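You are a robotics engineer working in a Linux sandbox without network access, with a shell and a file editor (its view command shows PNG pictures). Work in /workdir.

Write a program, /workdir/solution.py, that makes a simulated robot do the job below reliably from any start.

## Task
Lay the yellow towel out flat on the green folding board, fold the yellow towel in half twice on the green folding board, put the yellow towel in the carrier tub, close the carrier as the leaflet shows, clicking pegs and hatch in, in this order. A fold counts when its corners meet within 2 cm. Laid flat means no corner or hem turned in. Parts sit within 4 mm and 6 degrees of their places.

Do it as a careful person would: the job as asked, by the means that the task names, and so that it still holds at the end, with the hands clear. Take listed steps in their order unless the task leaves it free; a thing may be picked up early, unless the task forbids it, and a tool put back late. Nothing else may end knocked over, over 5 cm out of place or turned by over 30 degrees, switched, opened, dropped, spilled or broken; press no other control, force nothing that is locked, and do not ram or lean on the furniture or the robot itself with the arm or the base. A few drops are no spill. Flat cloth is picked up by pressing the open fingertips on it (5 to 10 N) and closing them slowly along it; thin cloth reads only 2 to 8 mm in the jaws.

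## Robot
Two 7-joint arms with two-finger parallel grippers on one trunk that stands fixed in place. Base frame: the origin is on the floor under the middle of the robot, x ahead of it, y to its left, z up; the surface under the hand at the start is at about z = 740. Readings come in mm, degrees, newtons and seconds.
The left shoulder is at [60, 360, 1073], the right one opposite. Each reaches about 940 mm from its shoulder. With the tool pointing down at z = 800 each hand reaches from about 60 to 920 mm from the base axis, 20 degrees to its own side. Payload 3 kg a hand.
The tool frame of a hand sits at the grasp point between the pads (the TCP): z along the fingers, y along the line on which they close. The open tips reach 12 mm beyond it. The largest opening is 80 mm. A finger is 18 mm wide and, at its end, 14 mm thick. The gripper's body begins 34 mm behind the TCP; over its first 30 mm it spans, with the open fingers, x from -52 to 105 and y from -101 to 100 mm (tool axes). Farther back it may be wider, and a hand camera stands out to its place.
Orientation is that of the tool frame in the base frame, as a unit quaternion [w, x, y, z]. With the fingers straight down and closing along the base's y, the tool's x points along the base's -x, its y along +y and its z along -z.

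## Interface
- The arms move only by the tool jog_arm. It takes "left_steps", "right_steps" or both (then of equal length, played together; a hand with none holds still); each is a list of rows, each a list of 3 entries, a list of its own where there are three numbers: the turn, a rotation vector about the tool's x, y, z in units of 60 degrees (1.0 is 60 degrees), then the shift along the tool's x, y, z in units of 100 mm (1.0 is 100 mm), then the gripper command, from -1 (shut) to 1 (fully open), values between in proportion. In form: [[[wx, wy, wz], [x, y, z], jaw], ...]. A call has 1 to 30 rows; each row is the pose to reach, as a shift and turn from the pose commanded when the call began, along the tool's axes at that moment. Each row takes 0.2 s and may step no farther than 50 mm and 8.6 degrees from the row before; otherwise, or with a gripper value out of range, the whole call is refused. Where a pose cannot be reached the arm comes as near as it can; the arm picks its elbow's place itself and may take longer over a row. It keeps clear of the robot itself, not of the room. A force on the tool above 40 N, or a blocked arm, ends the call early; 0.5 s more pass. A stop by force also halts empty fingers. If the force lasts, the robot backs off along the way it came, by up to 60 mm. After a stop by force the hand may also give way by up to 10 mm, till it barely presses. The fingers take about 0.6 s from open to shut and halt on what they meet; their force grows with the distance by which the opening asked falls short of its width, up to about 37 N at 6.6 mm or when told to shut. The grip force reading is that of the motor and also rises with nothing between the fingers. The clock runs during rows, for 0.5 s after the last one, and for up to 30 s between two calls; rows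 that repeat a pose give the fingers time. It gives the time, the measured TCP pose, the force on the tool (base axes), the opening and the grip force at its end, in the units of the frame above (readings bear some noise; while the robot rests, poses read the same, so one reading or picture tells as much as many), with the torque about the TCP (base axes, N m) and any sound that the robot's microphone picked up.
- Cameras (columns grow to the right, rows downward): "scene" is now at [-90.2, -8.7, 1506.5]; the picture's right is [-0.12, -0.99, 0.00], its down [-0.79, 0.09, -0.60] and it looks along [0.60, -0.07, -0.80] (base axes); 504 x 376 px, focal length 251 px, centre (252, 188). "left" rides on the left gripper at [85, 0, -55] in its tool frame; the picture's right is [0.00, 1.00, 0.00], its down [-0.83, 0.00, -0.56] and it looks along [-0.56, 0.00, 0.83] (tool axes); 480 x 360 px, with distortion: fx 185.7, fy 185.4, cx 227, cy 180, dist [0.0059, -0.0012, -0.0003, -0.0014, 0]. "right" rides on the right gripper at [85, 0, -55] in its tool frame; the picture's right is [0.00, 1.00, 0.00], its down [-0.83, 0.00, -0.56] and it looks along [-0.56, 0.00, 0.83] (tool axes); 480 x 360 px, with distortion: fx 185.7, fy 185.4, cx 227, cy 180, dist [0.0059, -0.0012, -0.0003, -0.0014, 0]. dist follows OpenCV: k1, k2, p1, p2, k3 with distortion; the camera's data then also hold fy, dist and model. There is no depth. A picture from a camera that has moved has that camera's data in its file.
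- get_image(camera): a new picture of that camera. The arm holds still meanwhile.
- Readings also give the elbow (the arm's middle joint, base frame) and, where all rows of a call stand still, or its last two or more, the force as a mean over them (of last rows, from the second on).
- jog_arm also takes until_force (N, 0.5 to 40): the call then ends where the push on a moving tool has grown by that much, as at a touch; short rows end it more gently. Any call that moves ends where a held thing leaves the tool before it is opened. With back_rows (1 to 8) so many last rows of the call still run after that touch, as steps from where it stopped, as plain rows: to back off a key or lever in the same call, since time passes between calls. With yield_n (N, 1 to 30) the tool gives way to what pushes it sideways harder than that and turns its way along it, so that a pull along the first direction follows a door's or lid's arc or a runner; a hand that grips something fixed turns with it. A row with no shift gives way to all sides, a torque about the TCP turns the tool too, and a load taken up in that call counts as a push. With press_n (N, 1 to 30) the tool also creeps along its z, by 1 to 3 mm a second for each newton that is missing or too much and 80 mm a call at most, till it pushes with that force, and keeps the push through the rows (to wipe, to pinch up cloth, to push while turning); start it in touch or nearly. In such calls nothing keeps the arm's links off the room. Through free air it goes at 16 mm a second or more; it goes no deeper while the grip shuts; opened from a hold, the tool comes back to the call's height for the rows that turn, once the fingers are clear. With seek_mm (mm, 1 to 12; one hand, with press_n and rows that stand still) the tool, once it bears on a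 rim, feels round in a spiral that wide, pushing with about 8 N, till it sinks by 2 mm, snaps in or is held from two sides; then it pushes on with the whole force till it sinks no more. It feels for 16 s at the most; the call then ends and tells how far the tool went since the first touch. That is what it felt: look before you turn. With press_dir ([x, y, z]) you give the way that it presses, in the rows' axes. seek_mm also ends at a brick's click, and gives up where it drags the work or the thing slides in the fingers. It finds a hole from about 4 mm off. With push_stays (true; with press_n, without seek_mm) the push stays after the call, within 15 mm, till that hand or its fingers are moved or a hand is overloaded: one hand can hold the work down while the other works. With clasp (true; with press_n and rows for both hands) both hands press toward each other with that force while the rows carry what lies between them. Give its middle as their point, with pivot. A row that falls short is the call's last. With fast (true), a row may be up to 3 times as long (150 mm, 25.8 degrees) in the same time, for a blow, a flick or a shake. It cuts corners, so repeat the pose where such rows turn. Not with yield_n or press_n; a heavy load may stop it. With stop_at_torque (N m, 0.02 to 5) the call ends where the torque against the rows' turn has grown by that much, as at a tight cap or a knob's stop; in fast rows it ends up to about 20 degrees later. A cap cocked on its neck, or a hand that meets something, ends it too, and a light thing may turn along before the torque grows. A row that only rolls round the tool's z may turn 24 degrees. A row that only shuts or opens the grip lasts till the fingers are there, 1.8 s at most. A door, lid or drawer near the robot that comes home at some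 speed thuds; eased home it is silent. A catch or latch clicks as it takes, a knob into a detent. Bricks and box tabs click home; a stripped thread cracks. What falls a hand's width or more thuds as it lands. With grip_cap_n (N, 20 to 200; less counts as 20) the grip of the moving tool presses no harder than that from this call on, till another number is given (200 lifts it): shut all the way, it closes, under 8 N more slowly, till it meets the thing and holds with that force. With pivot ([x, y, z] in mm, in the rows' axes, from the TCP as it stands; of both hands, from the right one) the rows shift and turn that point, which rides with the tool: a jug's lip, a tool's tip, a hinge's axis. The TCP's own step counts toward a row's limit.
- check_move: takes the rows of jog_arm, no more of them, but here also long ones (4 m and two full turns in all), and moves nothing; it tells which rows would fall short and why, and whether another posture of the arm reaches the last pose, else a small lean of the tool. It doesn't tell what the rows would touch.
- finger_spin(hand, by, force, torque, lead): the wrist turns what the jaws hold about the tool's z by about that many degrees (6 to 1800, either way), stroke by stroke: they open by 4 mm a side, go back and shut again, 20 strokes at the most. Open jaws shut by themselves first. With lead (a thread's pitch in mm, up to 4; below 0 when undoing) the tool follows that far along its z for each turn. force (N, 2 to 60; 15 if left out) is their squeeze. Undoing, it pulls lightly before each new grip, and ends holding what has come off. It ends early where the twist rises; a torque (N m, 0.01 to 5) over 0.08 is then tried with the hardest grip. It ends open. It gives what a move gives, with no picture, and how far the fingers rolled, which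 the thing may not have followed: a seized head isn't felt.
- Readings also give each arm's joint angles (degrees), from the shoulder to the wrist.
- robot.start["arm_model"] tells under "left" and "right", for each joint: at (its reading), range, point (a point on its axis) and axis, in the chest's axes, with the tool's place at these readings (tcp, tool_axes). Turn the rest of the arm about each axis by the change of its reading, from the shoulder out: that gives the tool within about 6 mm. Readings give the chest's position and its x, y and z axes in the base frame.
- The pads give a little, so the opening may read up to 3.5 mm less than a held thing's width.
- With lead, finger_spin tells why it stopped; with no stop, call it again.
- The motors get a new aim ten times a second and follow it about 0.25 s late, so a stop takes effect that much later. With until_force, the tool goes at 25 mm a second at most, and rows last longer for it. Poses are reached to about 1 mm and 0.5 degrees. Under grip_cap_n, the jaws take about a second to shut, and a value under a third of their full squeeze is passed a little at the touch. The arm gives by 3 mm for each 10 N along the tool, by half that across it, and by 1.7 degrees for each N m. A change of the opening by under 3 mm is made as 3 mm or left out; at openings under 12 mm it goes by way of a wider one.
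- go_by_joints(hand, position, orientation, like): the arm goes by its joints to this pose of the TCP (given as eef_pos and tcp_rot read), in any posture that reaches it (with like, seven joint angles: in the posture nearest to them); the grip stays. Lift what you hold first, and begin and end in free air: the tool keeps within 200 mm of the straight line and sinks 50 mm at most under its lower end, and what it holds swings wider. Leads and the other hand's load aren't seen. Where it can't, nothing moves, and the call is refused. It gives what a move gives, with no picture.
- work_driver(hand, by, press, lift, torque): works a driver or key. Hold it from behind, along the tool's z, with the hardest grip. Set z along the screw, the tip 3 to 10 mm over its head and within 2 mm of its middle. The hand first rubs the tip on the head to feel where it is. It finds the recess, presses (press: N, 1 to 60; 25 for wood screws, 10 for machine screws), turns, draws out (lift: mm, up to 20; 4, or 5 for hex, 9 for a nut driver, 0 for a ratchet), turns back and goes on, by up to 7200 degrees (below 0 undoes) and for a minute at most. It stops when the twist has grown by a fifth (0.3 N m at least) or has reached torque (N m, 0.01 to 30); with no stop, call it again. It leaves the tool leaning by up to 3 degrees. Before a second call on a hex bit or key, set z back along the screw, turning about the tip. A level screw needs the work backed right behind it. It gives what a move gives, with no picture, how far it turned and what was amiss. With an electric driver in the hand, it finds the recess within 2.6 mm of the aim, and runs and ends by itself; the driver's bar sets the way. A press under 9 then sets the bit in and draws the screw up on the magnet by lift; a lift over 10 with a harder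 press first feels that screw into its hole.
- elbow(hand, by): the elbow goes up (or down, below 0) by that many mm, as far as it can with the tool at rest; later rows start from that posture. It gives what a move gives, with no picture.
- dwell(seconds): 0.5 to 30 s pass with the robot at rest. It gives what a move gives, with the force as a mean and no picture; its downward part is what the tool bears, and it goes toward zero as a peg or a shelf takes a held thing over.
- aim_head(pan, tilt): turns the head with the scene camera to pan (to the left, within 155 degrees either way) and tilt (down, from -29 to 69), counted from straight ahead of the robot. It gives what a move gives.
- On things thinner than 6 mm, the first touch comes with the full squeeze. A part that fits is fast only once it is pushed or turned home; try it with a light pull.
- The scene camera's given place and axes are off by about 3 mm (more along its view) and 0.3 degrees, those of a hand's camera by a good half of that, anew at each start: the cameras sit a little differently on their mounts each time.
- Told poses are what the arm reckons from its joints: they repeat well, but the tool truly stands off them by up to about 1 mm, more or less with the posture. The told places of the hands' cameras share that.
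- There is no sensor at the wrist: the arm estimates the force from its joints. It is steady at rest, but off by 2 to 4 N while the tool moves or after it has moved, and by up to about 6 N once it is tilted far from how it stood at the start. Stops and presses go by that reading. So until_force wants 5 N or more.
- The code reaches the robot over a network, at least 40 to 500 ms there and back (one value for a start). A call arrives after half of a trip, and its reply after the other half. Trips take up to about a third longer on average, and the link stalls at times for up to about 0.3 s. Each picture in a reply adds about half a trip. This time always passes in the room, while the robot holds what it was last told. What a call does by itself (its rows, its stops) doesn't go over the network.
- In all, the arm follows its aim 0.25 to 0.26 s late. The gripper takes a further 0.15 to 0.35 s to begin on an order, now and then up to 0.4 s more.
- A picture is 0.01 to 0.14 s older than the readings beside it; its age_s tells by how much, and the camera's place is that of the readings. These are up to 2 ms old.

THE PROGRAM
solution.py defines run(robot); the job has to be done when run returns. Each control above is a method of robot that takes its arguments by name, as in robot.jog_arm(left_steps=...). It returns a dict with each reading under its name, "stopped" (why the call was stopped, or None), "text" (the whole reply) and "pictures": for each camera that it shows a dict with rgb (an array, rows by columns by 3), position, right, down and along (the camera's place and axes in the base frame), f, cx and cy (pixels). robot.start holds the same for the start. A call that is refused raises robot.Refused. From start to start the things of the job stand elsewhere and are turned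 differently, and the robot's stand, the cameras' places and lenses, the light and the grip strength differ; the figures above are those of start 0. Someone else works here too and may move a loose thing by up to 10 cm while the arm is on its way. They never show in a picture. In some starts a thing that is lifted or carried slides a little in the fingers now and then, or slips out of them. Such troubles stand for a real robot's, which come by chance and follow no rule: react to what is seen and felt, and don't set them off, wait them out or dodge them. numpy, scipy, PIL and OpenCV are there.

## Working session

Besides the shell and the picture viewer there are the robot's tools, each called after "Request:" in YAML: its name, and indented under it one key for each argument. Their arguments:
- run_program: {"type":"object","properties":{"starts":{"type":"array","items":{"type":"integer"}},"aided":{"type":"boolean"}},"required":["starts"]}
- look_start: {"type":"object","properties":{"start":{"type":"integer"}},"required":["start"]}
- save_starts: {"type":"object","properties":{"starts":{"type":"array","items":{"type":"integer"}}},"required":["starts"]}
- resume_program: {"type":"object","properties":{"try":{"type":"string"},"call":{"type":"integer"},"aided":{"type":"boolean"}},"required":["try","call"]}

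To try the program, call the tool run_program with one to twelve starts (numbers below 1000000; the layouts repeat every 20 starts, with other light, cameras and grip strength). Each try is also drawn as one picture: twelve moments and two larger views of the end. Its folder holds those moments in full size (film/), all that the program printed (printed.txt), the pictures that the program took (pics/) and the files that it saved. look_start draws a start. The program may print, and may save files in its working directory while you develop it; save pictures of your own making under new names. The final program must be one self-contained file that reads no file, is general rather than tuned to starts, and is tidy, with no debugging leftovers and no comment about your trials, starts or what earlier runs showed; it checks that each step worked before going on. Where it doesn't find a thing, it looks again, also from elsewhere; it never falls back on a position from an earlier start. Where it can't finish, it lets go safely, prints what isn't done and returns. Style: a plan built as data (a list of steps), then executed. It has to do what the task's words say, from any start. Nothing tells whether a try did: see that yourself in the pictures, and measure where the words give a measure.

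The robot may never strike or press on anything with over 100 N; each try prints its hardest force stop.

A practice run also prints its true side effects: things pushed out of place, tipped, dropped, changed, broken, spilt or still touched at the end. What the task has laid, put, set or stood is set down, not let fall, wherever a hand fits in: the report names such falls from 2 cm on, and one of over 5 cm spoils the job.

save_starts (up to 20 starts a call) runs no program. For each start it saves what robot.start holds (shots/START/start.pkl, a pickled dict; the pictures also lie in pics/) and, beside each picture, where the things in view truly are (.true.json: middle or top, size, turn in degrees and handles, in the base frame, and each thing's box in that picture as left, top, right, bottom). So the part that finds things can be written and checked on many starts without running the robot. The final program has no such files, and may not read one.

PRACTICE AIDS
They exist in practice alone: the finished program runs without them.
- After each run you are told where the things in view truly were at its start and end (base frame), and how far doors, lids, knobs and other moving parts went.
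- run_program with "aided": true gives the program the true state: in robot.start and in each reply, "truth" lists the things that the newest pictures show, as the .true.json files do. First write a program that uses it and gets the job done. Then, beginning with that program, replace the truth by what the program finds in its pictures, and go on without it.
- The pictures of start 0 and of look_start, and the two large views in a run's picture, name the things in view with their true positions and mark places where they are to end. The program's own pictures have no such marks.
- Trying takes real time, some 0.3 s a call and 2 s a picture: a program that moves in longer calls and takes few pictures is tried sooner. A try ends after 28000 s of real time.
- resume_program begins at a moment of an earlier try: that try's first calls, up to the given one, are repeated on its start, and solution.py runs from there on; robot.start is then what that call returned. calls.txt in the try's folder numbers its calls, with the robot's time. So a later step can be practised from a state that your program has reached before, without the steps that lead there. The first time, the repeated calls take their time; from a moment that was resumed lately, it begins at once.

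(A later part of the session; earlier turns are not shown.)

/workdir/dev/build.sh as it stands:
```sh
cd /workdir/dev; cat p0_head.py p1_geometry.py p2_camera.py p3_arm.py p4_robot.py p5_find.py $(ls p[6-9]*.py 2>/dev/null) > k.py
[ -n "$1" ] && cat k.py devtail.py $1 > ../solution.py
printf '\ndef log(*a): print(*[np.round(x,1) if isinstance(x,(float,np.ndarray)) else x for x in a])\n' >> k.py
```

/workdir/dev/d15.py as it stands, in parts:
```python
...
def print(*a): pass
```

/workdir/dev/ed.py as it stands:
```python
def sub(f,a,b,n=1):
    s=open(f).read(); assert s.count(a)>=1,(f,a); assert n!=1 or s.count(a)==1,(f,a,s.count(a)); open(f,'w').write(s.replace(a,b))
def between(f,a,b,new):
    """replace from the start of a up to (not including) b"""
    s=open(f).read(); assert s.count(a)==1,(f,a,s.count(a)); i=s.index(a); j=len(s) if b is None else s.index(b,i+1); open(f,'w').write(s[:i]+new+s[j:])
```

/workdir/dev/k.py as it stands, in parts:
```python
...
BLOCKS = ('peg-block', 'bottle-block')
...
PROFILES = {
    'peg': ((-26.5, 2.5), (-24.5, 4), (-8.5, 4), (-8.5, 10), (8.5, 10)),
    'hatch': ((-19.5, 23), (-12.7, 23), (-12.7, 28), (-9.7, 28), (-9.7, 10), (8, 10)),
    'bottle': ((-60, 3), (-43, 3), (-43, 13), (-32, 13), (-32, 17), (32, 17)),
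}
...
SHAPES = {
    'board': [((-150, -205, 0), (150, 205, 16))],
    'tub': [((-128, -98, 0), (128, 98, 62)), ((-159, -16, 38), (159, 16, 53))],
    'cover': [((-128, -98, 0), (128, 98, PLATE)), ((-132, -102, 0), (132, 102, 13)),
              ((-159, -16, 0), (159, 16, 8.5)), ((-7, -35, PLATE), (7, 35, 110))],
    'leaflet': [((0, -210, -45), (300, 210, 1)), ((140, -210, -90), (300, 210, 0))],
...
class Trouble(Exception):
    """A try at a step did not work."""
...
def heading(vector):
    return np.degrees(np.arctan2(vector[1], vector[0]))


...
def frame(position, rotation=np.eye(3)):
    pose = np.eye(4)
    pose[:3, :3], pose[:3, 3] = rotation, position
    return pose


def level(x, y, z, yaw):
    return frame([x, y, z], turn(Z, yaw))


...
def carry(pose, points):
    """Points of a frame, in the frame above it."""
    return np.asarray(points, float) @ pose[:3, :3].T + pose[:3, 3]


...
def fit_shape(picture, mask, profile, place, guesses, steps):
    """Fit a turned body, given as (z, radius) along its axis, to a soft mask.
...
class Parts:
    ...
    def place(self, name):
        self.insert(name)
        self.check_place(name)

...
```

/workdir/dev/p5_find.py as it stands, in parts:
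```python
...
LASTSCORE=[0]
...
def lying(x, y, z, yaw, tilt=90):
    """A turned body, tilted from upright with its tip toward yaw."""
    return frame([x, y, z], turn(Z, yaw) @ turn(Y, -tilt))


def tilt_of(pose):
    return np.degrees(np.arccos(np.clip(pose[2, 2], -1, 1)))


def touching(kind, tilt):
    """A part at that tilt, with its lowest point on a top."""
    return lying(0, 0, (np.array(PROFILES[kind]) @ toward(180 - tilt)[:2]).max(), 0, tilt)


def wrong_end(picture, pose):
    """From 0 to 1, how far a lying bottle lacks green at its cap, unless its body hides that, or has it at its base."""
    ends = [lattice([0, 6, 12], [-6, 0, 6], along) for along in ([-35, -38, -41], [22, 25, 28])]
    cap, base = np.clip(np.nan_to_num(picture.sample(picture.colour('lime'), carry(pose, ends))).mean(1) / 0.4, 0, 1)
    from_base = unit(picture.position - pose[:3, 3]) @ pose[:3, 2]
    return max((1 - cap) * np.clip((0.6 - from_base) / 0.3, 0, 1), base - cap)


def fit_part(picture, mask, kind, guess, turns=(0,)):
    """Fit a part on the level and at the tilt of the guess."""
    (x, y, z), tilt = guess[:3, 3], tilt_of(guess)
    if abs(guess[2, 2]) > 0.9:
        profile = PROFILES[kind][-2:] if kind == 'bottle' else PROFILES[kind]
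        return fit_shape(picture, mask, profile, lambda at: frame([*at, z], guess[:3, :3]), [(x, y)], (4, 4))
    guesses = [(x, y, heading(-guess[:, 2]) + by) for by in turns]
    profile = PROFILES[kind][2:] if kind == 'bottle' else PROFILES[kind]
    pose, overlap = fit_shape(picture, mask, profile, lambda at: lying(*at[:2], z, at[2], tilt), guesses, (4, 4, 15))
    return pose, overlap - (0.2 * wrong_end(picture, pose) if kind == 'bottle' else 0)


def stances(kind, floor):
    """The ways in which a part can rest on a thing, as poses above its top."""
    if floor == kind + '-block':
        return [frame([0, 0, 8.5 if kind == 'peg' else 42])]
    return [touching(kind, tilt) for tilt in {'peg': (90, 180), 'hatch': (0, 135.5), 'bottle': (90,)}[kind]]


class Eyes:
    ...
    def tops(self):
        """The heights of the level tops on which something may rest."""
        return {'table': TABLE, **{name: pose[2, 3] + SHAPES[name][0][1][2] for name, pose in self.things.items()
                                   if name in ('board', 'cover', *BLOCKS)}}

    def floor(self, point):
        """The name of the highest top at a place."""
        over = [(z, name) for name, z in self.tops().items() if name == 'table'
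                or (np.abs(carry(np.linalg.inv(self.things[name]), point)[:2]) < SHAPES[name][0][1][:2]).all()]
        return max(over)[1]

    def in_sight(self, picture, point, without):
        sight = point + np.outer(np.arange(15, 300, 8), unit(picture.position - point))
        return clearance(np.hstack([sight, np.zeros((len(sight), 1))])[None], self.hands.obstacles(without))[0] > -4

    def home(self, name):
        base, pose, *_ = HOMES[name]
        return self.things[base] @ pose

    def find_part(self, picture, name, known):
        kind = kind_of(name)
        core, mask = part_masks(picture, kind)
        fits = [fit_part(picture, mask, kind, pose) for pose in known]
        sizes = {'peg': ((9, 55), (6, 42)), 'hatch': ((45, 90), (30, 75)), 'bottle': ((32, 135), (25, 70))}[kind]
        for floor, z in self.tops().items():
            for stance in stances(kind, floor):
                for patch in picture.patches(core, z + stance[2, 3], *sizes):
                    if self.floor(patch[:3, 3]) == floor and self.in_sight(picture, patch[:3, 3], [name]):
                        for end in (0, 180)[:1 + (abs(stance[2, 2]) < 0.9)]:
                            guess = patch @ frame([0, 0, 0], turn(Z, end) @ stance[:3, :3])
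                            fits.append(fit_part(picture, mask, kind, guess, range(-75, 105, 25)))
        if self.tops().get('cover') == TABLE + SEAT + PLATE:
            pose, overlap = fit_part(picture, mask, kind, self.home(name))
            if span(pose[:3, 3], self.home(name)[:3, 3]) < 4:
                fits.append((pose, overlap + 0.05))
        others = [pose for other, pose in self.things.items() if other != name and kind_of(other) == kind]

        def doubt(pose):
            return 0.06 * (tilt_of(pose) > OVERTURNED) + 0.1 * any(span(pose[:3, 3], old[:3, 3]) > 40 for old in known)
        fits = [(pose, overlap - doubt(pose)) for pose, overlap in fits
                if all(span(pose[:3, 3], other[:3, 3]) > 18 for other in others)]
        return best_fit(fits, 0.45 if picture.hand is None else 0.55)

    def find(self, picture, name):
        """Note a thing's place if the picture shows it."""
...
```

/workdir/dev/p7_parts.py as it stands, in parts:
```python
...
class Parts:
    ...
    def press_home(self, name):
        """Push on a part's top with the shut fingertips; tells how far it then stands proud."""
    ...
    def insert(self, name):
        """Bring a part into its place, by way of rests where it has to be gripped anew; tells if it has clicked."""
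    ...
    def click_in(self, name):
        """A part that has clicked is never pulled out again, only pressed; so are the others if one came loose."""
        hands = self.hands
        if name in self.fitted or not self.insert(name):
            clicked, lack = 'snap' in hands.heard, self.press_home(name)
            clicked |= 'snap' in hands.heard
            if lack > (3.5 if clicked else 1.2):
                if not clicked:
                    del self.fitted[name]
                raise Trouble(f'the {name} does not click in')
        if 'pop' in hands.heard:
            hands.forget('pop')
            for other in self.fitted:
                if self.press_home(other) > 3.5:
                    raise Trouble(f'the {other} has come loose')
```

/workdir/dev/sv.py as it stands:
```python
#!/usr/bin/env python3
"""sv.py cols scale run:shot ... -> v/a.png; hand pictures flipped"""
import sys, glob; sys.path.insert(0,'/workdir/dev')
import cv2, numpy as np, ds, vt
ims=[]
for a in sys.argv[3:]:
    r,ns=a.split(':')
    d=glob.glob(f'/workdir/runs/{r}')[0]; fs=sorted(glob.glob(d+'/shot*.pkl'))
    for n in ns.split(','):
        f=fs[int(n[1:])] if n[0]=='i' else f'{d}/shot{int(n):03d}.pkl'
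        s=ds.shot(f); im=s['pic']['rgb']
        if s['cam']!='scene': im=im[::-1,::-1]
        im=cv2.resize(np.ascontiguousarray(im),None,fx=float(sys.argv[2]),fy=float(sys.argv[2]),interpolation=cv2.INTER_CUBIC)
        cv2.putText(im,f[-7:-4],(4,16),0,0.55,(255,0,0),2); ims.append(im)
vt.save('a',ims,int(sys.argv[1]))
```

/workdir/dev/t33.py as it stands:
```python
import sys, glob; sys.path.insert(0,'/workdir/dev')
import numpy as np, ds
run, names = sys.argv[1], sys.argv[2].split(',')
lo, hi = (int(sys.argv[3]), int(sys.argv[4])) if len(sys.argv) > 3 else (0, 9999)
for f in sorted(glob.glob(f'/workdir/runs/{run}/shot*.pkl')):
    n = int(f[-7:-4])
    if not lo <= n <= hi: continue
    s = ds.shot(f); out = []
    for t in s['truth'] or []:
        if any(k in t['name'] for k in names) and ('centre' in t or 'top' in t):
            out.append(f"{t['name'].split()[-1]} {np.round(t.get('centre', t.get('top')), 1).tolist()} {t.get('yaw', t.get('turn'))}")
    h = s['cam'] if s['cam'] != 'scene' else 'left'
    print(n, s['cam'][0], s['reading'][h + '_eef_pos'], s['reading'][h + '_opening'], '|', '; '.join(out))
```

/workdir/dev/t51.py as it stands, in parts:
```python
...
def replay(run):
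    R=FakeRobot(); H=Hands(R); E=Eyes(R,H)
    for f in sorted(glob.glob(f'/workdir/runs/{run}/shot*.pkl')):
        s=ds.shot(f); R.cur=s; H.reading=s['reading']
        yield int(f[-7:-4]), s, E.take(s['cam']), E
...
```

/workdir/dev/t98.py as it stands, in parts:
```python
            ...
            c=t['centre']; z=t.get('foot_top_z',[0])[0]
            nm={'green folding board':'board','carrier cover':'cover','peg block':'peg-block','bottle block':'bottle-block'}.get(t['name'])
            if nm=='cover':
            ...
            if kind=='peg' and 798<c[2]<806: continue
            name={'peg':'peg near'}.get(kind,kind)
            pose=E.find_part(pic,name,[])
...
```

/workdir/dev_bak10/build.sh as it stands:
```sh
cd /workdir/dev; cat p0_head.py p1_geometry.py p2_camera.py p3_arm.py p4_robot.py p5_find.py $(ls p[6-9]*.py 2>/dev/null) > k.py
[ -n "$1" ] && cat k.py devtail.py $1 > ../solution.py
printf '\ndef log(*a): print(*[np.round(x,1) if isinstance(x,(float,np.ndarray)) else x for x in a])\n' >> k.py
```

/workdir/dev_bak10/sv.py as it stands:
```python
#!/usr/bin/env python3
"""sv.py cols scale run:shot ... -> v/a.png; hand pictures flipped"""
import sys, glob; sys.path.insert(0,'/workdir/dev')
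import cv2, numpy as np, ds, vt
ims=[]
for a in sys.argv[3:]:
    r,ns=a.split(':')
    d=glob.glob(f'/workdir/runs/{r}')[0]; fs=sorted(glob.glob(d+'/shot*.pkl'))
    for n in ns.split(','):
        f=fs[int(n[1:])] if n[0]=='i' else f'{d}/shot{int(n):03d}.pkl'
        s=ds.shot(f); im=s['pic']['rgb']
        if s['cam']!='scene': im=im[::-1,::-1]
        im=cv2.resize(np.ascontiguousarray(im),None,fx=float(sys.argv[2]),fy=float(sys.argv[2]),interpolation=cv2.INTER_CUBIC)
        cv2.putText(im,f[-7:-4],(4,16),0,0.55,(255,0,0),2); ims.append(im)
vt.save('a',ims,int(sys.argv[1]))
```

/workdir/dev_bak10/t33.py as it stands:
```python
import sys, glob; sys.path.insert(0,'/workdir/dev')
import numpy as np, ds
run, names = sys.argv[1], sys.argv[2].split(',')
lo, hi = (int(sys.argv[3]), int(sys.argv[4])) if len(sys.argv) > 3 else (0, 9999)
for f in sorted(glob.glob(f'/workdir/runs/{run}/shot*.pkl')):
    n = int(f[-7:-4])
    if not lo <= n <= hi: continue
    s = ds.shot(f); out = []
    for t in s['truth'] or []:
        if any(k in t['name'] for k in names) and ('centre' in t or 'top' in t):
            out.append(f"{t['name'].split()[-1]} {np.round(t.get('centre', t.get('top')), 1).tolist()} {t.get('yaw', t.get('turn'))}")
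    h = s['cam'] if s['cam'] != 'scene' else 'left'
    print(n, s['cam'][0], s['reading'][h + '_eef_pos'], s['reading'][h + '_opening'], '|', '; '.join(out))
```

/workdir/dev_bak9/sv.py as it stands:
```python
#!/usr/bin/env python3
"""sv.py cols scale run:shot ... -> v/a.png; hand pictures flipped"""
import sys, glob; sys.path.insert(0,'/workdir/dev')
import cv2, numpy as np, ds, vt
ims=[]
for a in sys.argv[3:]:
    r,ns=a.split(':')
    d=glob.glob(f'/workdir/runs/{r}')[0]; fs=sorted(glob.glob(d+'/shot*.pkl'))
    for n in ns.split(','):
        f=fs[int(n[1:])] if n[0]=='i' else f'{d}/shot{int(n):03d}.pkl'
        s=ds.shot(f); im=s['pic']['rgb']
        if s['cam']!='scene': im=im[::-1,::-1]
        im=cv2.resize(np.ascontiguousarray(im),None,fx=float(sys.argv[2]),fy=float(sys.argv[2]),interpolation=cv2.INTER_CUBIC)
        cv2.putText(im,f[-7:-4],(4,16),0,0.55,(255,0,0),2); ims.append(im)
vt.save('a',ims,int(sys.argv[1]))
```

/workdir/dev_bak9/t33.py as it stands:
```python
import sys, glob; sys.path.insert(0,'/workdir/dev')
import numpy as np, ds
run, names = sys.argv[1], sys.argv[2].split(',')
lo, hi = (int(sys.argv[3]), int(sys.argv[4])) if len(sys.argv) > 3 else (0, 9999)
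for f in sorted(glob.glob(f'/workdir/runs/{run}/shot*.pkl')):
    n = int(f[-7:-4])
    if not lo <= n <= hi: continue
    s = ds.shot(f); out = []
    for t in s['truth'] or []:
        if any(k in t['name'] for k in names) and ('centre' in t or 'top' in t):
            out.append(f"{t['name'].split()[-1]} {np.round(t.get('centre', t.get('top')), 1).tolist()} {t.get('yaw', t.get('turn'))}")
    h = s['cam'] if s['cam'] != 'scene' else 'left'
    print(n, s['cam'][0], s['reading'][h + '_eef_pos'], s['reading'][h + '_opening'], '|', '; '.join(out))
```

```bash
cd /workdir/dev; python3 t98.py $(cd ../runs; ls -d 069_* 068_start25[2-6]) 2>&1 | tail -32 > /tmp/t98_before.txt; cat > /tmp/e.py <<'E'
from ed import *
sub('p7_parts.py','''        hands = self.hands
        if name in self.fitted or not self.insert(name):
            clicked, lack = 'snap' in hands.heard, self.press_home(name)
            clicked |= 'snap' in hands.heard
            if lack > (3.5 if clicked else 1.2):
                if not clicked:
                    del self.fitted[name]
                raise Trouble(f'the {name} does not click in')
''','''        hands, clicked = self.hands, name in self.fitted
        if clicked or not self.insert(name):
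            clicked |= 'snap' in hands.heard
            lack = self.press_home(name)
            if not clicked and 'snap' not in hands.heard:
                del self.fitted[name]
                raise Trouble(f'the {name} does not click in')
            if lack > 3.5:
                raise Trouble(f'the {name} stands proud')
''')
sub('p5_find.py','''    if floor == kind + '-block':
        return [frame([0, 0, 8.5 if kind == 'peg' else 42])]
    return [touching(kind, tilt) for tilt in {'peg': (90, 180), 'hatch': (0, 135.5), 'bottle': (90,)}[kind]]
''','''    if floor == kind + '-block':
        return [frame([0, 0, 8.5 if kind == 'peg' else 42]), touching(kind, 90)]
    return [touching(kind, tilt) for tilt in {'peg': (90, 180), 'hatch': (0, 135.5), 'bottle': (90, 0)}[kind]]
''')
sub('p5_find.py','''    """From 0 to 1, how far a lying bottle lacks green at its cap, unless its body hides that, or has it at its base."""
''','''    """From 0 to 1, how far a bottle shows green at its base, or lacks it at its cap where nothing can hide that."""
''')
sub('p5_find.py','''    return max((1 - cap) * np.clip((0.6 - from_base) / 0.3, 0, 1), base - cap)
''','''    return base if pose[2, 2] > 0.9 else max((1 - cap) * np.clip((0.6 - from_base) / 0.3, 0, 1), base - cap)
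''')
sub('p5_find.py','''        return fit_shape(picture, mask, profile, lambda at: frame([*at, z], guess[:3, :3]), [(x, y)], (4, 4))
    guesses = [(x, y, heading(-guess[:, 2]) + by) for by in turns]
    profile = PROFILES[kind][2:] if kind == 'bottle' else PROFILES[kind]
    pose, overlap = fit_shape(picture, mask, profile, lambda at: lying(*at[:2], z, at[2], tilt), guesses, (4, 4, 15))
''','''        pose, overlap = fit_shape(picture, mask, profile, lambda at: frame([*at, z], guess[:3, :3]), [(x, y)], (4, 4))
    else:
        guesses = [(x, y, heading(-guess[:, 2]) + by) for by in turns]
        profile = PROFILES[kind][2:] if kind == 'bottle' else PROFILES[kind]
        pose, overlap = fit_shape(picture, mask, profile, lambda at: lying(*at[:2], z, at[2], tilt), guesses, (4, 4, 15))
''')
E
PYTHONPATH=. python3 /tmp/e.py; sh build.sh; python3 t98.py $(cd ../runs; ls -d 069_* 068_start25[2-6]) 2>&1 | tail -32 > /tmp/t98_after.txt; echo BEFORE; cat /tmp/t98_before.txt; echo AFTER; diff /tmp/t98_before.txt /tmp/t98_after.txt
```

```text
BEFORE
069_start268 499 bottle NONE [585. 312. 773.] 90 0.05
069_start269 283 peg NONE [625.  61. 750.] 90 0.05
069_start269 283 peg NONE [666.  47. 750.] 90 0.05
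069_start269 302 peg NONE [546. 207. 876.] 90 0.05
069_start269 370 peg NONE [540. 349. 876.] 90 0
069_start269 414 hatch NONE [370. 277. 875.] 0 0.5
069_start270 250 peg NONE [602. 206. 876.] 90 0.05
069_start270 374 bottle BAD [690.0, -158.0, 757.0] 90 [ 706. -150.  757.] 90 0.88
069_start271 319 peg NONE [600. 258. 876.] 90 0.05
069_start271 366 peg NONE [534. 397. 876.] 90 0
069_start271 444 bottle BAD [781.0, -301.0, 757.0] 90 [ 782. -284.  757.] 90 0.86
069_start271 448 bottle BAD [781.0, -301.0, 757.0] 90 [ 783. -282.  757.] 90 0.86
069_start272 615 bottle BAD [768.0, 87.0, 757.0] 90 [763.  71. 757.] 90 0.93
069_start273 263 peg NONE [484. 399. 876.] 90 0.05
069_start273 320 peg NONE [548. 348. 876.] 90 0.05
069_start273 394 bottle BAD [640.0, -365.0, 757.0] 90 [ 623. -363.  757.] 90 0.87
069_start273 462 bottle NONE [532. 330. 882.] 0 0.4
069_start274 278 peg BAD [730.0, 320.0, 772.0] 90 [723. 325. 770.] 0 0.76
069_start274 282 peg BAD [730.0, 320.0, 772.0] 90 [724. 327. 770.] 0 0.75
069_start274 296 peg BAD [731.0, 321.0, 772.0] 90 [725. 326. 770.] 0 0.77
069_start274 301 peg BAD [731.0, 321.0, 772.0] 90 [724. 326. 770.] 0 0.83
069_start274 367 peg BAD [392.0, 428.0, 812.0] 90 [400. 427. 810.] 0 0.8
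069_start274 375 peg BAD [392.0, 428.0, 812.0] 90 [400. 428. 810.] 0 0.81
069_start274 385 peg BAD [392.0, 428.0, 812.0] 90 [400. 428. 810.] 0 0.82
069_start274 399 peg BAD [392.0, 428.0, 812.0] 90 [400. 428. 810.] 0 0.81
069_start274 407 peg BAD [392.0, 428.0, 812.0] 90 [400. 428. 810.] 0 0.82
069_start274 417 peg BAD [392.0, 428.0, 812.0] 90 [400. 428. 810.] 0 0.81
069_start274 431 peg BAD [392.0, 428.0, 812.0] 90 [400. 428. 810.] 0 0.82
069_start274 439 peg BAD [392.0, 428.0, 812.0] 90 [400. 428. 810.] 0 0.81
069_start274 480 hatch NONE [ 756. -188.  776.] 0 0.05
069_start274 536 bottle NONE [632. 429. 882.] 0 0.36
Counter({'peg': 148, 'bottle': 99, 'hatch': 55, 'none': 47, 'bad': 35})
AFTER
1c1,5
< 069_start268 499 bottle NONE [585. 312. 773.] 90 0.05
---
> 069_start268 297 peg NONE [486. 497. 876.] 90 0.05
> 069_start268 393 peg NONE [546. 497. 876.] 90 0.05
> 069_start268 443 bottle NONE [635. -87. 790.] 0 0.05
> 069_start268 495 bottle NONE [585. 312. 773.] 90 0
> 069_start268 499 bottle BAD [585.0, 312.0, 773.0] 90 [579. 278. 800.] 0 0.72
17,21c21
< 069_start273 462 bottle NONE [532. 330. 882.] 0 0.4
< 069_start274 278 peg BAD [730.0, 320.0, 772.0] 90 [723. 325. 770.] 0 0.76
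< 069_start274 282 peg BAD [730.0, 320.0, 772.0] 90 [724. 327. 770.] 0 0.75
< 069_start274 296 peg BAD [731.0, 321.0, 772.0] 90 [725. 326. 770.] 0 0.77
< 069_start274 301 peg BAD [731.0, 321.0, 772.0] 90 [724. 326. 770.] 0 0.83
---
> 069_start273 462 bottle BAD [532.0, 330.0, 882.0] 0 [516. 331. 926.] 0 0.62
32c32
< Counter({'peg': 148, 'bottle': 99, 'hatch': 55, 'none': 47, 'bad': 35})
---
> Counter({'peg': 152, 'bottle': 101, 'hatch': 55, 'none': 43, 'bad': 33})
```

```bash
cd /workdir/dev; grep -n "CHECK bottle" ../runs/069_start273/log.txt; grep -n -B3 -A3 "#462 pic" ../runs/069_start273/log.txt | cut -c1-140; grep -n -B3 -A3 "#499 pic" ../runs/069_start268/log.txt | cut -c1-140; python3 t33.py 069_start274 peg 355 375; python3 sv.py 3 1.2 069_start273:462 069_start268:495,499 069_start269:302 069_start274:357,367
```

```text
606:CHECK bottle [-5.2,-0.2,0.] 55.6 thud
601-#459 t1030 jog l [552.4,343.7,948.8] F [-2,-2,-1] op 79.9 g 0 J [-18,30,12,99,19,101,-154]  
602-#460 t1034 go_ l [545.8,329.4,1044.1] F [0,-1,-1] op 79.9 g 0 J [3,1,1,119,1,77,3]  
603-#461 t1036 jog l [546.2,330.4,992.1] F [-1,-2,0] op 79.9 g 0 J [3,5,1,122,1,70,3]  
604:#462 picture left
605-TOUCHUP leaflet [-2.8,-0.6,0.] 0.2 55.6
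606-CHECK bottle [-5.2,-0.2,0.] 55.6 thud
607-#463 t1038 go_ l [487.7,329.5,1002.5] F [-1,-1,-2] op 79.9 g 0 J [3,5,1,120,2,89,3]  
655-#496 t1062 jog l [615.1,297.8,927.6] F [-4,2,1] op 80.0 g 0 J [9,32,-4,93,5,89,3]  
656-#497 t1064 go_ l [552.2,258.1,901.] F [2,0,-2] op 80.0 g 0 J [28,14,-2,134,-67,58,-63]  
657-#498 t1066 jog l [553.3,258.9,832.5] F [2,-1,0] op 80.0 g 0 J [28,24,-3,131,-72,55,-54]  
658:#499 picture left
659-CORR bottle [0.2,0.4,0.] 1.1 88.1
660-#500 t1068 jog l [552.4,257.8,832.7] F [2,-1,0] op 54.0 g 0 J [28,24,-2,130,-70,56,-55]  
661-#501 t1070 jog l [562.1,277.3,800.4] F [3,-2,-2] op 54.0 g 0 J [26,29,-4,129,-74,53,-51]  {'until_force': 12}
355 l [584.2, 426.9, 1002.6] 80.0 | peg [392.0, 428.0, 812.0] -90.0; peg [670.0, 344.0, 876.0] -8.0; block [735.0, 313.0, 751.0] -90.0
357 s [161.0, 959.9, 1080.0] 80.0 | peg [392.0, 428.0, 812.0] -90.0; peg [670.0, 344.0, 876.0] -8.0
360 l [799.3, 425.7, 844.3] 80.0 | peg [392.0, 428.0, 812.0] -90.0; peg [670.0, 344.0, 876.0] -8.0; block [735.0, 313.0, 751.0] -90.0
363 l [549.0, 230.0, 1045.8] 80.0 | peg [392.0, 428.0, 812.0] -90.0; peg [670.0, 344.0, 876.0] -8.0; block [735.0, 313.0, 751.0] -90.0
367 l [342.5, 489.0, 836.2] 80.0 | peg [392.0, 428.0, 812.0] -90.0; peg [670.0, 344.0, 876.0] -8.0; block [735.0, 313.0, 751.0] -90.0
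371 l [548.4, 229.4, 1046.2] 80.0 | peg [392.0, 428.0, 812.0] -90.0; peg [670.0, 344.0, 876.0] -8.0; block [735.0, 313.0, 751.0] -90.0
375 l [345.1, 488.4, 836.5] 80.0 | peg [392.0, 428.0, 812.0] -90.0; peg [670.0, 344.0, 876.0] -8.0; block [735.0, 313.0, 751.0] -90.0
```

View /workdir/v/a.png

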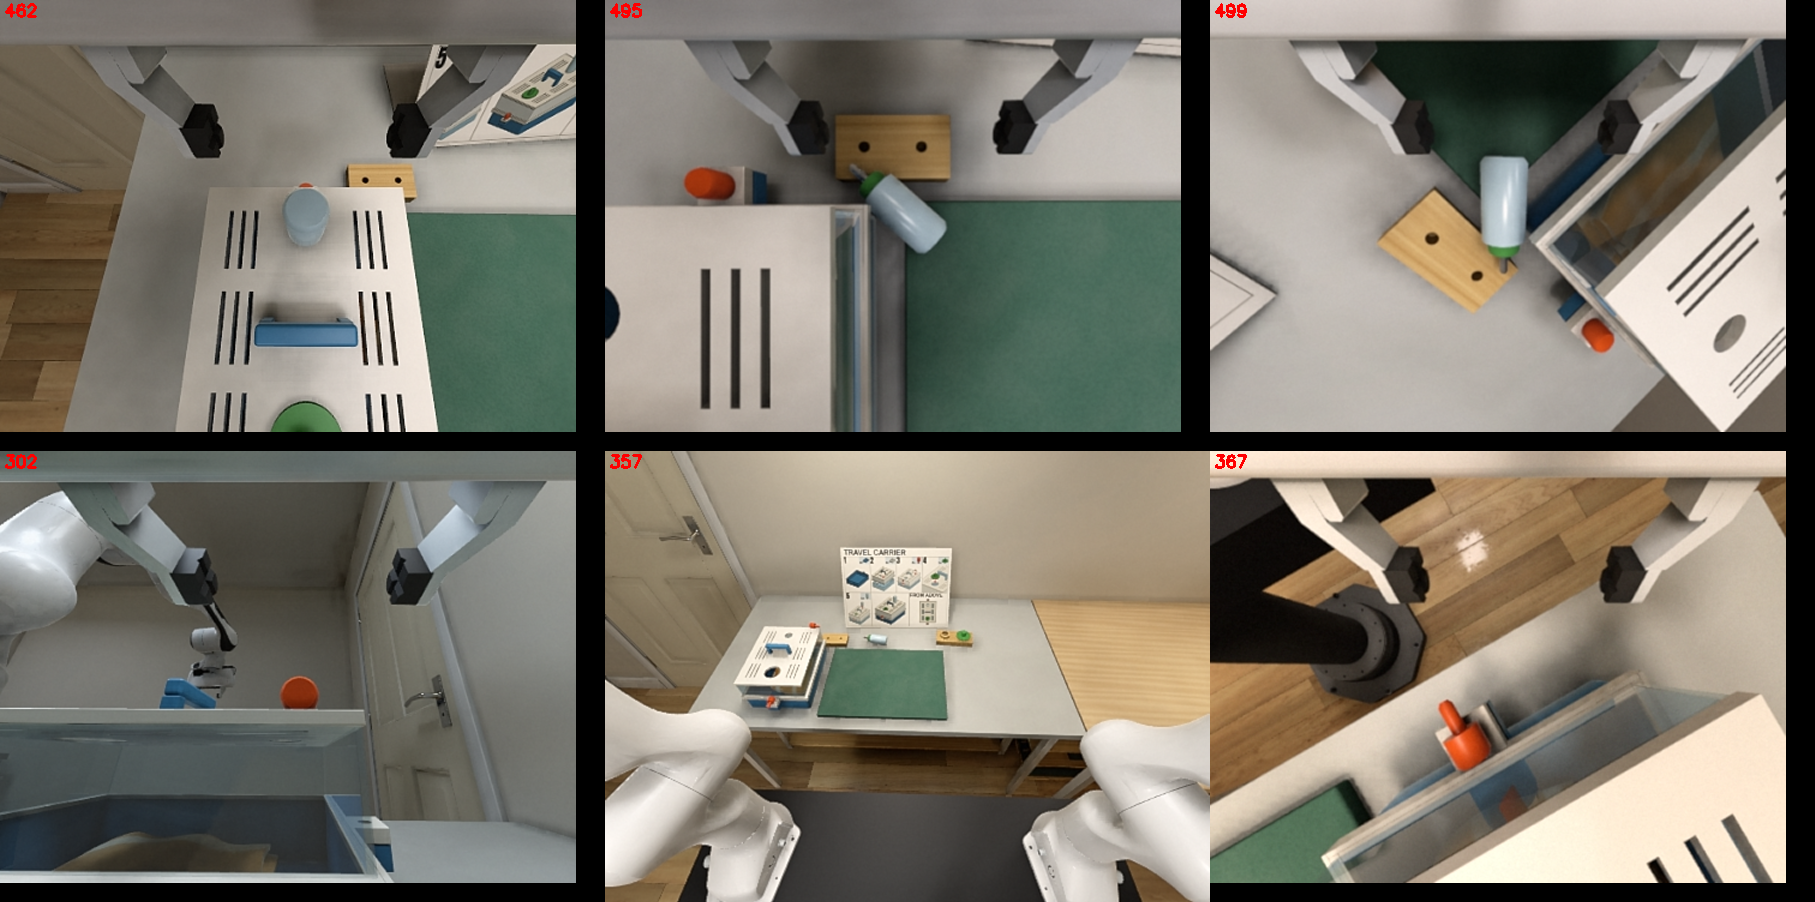

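```bash
cd /workdir/dev; grep -n "floor(" p*.py; cat > /tmp/e.py <<'E'
from ed import *
between('p5_find.py','    def floor(self, point):','    def in_sight(','''    def floor(self, point, overhang=0):
        """The name of the highest top at a place."""
        over = [(z, name) for name, z in self.tops().items() if name == 'table'
                or (np.abs(carry(np.linalg.inv(self.things[name]), point)[:2]) - overhang < SHAPES[name][0][1][:2]).all()]
        return max(over)[1]

''')
sub('p5_find.py','''                    if self.floor(patch[:3, 3]) == floor and self.in_sight(picture, patch[:3, 3], [name]):
''','''                    point = patch[:3, 3]
                    if floor in (self.floor(point), self.floor(point, 6)) and self.in_sight(picture, point, [name]):
''')
sub('p5_find.py','''    return [touching(kind, tilt) for tilt in {'peg': (90, 180), 'hatch': (0, 135.5), 'bottle': (90, 0)}[kind]]
''','''    tilts = {'peg': (90, 180), 'hatch': (0, 135.5), 'bottle': (90,) if floor == 'cover' else (90, 0)}[kind]
    return [touching(kind, tilt) for tilt in tilts]
''')
E
PYTHONPATH=. python3 /tmp/e.py; sh build.sh; grep -n -A6 "def floor" p5_find.py;  python3 t98.py $(cd ../runs; ls -d 069_* 068_start25[2-6]) 2>&1 | tail -32 > /tmp/t98_after2.txt; diff /tmp/t98_after.txt /tmp/t98_after2.txt; cat > t104.py <<'E'
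from t51 import *
for run,shots,name in (('069_start263',(437,442,449,453,460,464,488),'bottle'),('069_start274',(357,363,371),'peg far')):
    for i,(n,s,pic,E) in enumerate(replay(run)):
        if i<3:
            for nm in ('leaflet','board','tub',*BLOCKS): E.find(pic,nm)
        if n in shots:
            t=[t for t in s['truth'] if t['name']=='carrier cover']
            if t: c=t[0]['centre']; pose=level(c[0],c[1],793,t[0]['yaw']+90); E.things['cover']=pose if pose[0,0]>0 else pose@level(0,0,0,180)
            if n==488: E.things[name]=E.home(name)
            if name=='peg far': E.things['peg near']=E.home('peg near')
            ok=E.find(pic,name); print(run,n,ok,round(k.LASTSCORE[0],2),*( [E.things[name][:3,3].round(),round(tilt_of(E.things[name]))] if ok else []))
E
python3 t104.py
```

```text
p5_find.py:210:    def floor(self, point):
p5_find.py:232:                    if self.floor(patch[:3, 3]) == floor and self.in_sight(picture, patch[:3, 3], [name]):
211:    def floor(self, point, overhang=0):
212-        """The name of the highest top at a place."""
213-        over = [(z, name) for name, z in self.tops().items() if name == 'table'
214-                or (np.abs(carry(np.linalg.inv(self.things[name]), point)[:2]) - overhang < SHAPES[name][0][1][:2]).all()]
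215-        return max(over)[1]
216-
217-    def in_sight(self, picture, point, without):
5c5
< 069_start268 499 bottle BAD [585.0, 312.0, 773.0] 90 [579. 278. 800.] 0 0.72
---
> 069_start268 499 bottle BAD [585.0, 312.0, 773.0] 90 [583. 274. 816.] 0 0.73
21c21
< 069_start273 462 bottle BAD [532.0, 330.0, 882.0] 0 [516. 331. 926.] 0 0.62
---
> 069_start273 462 bottle NONE [532. 330. 882.] 0 0.4
32c32
< Counter({'peg': 152, 'bottle': 101, 'hatch': 55, 'none': 43, 'bad': 33})
---
> Counter({'peg': 152, 'bottle': 101, 'hatch': 55, 'none': 44, 'bad': 32})
069_start263 437 True 0.58 [754. -95. 757.] 90
069_start263 442 True 0.8 [699. -91. 800.] 0
069_start263 449 True 0.91 [699. -92. 800.] 0
069_start263 453 True 0.81 [699. -92. 800.] 0
069_start263 460 True 0.83 [699. -91. 800.] 0
069_start263 464 True 0.89 [700. -92. 800.] 0
069_start263 488 False 0.49
069_start274 357 True 0.58 [816. 425. 750.] 90
069_start274 363 True 0.7 [377. 468. 750.] 90
069_start274 371 True 0.79 [379. 469. 750.] 90
```

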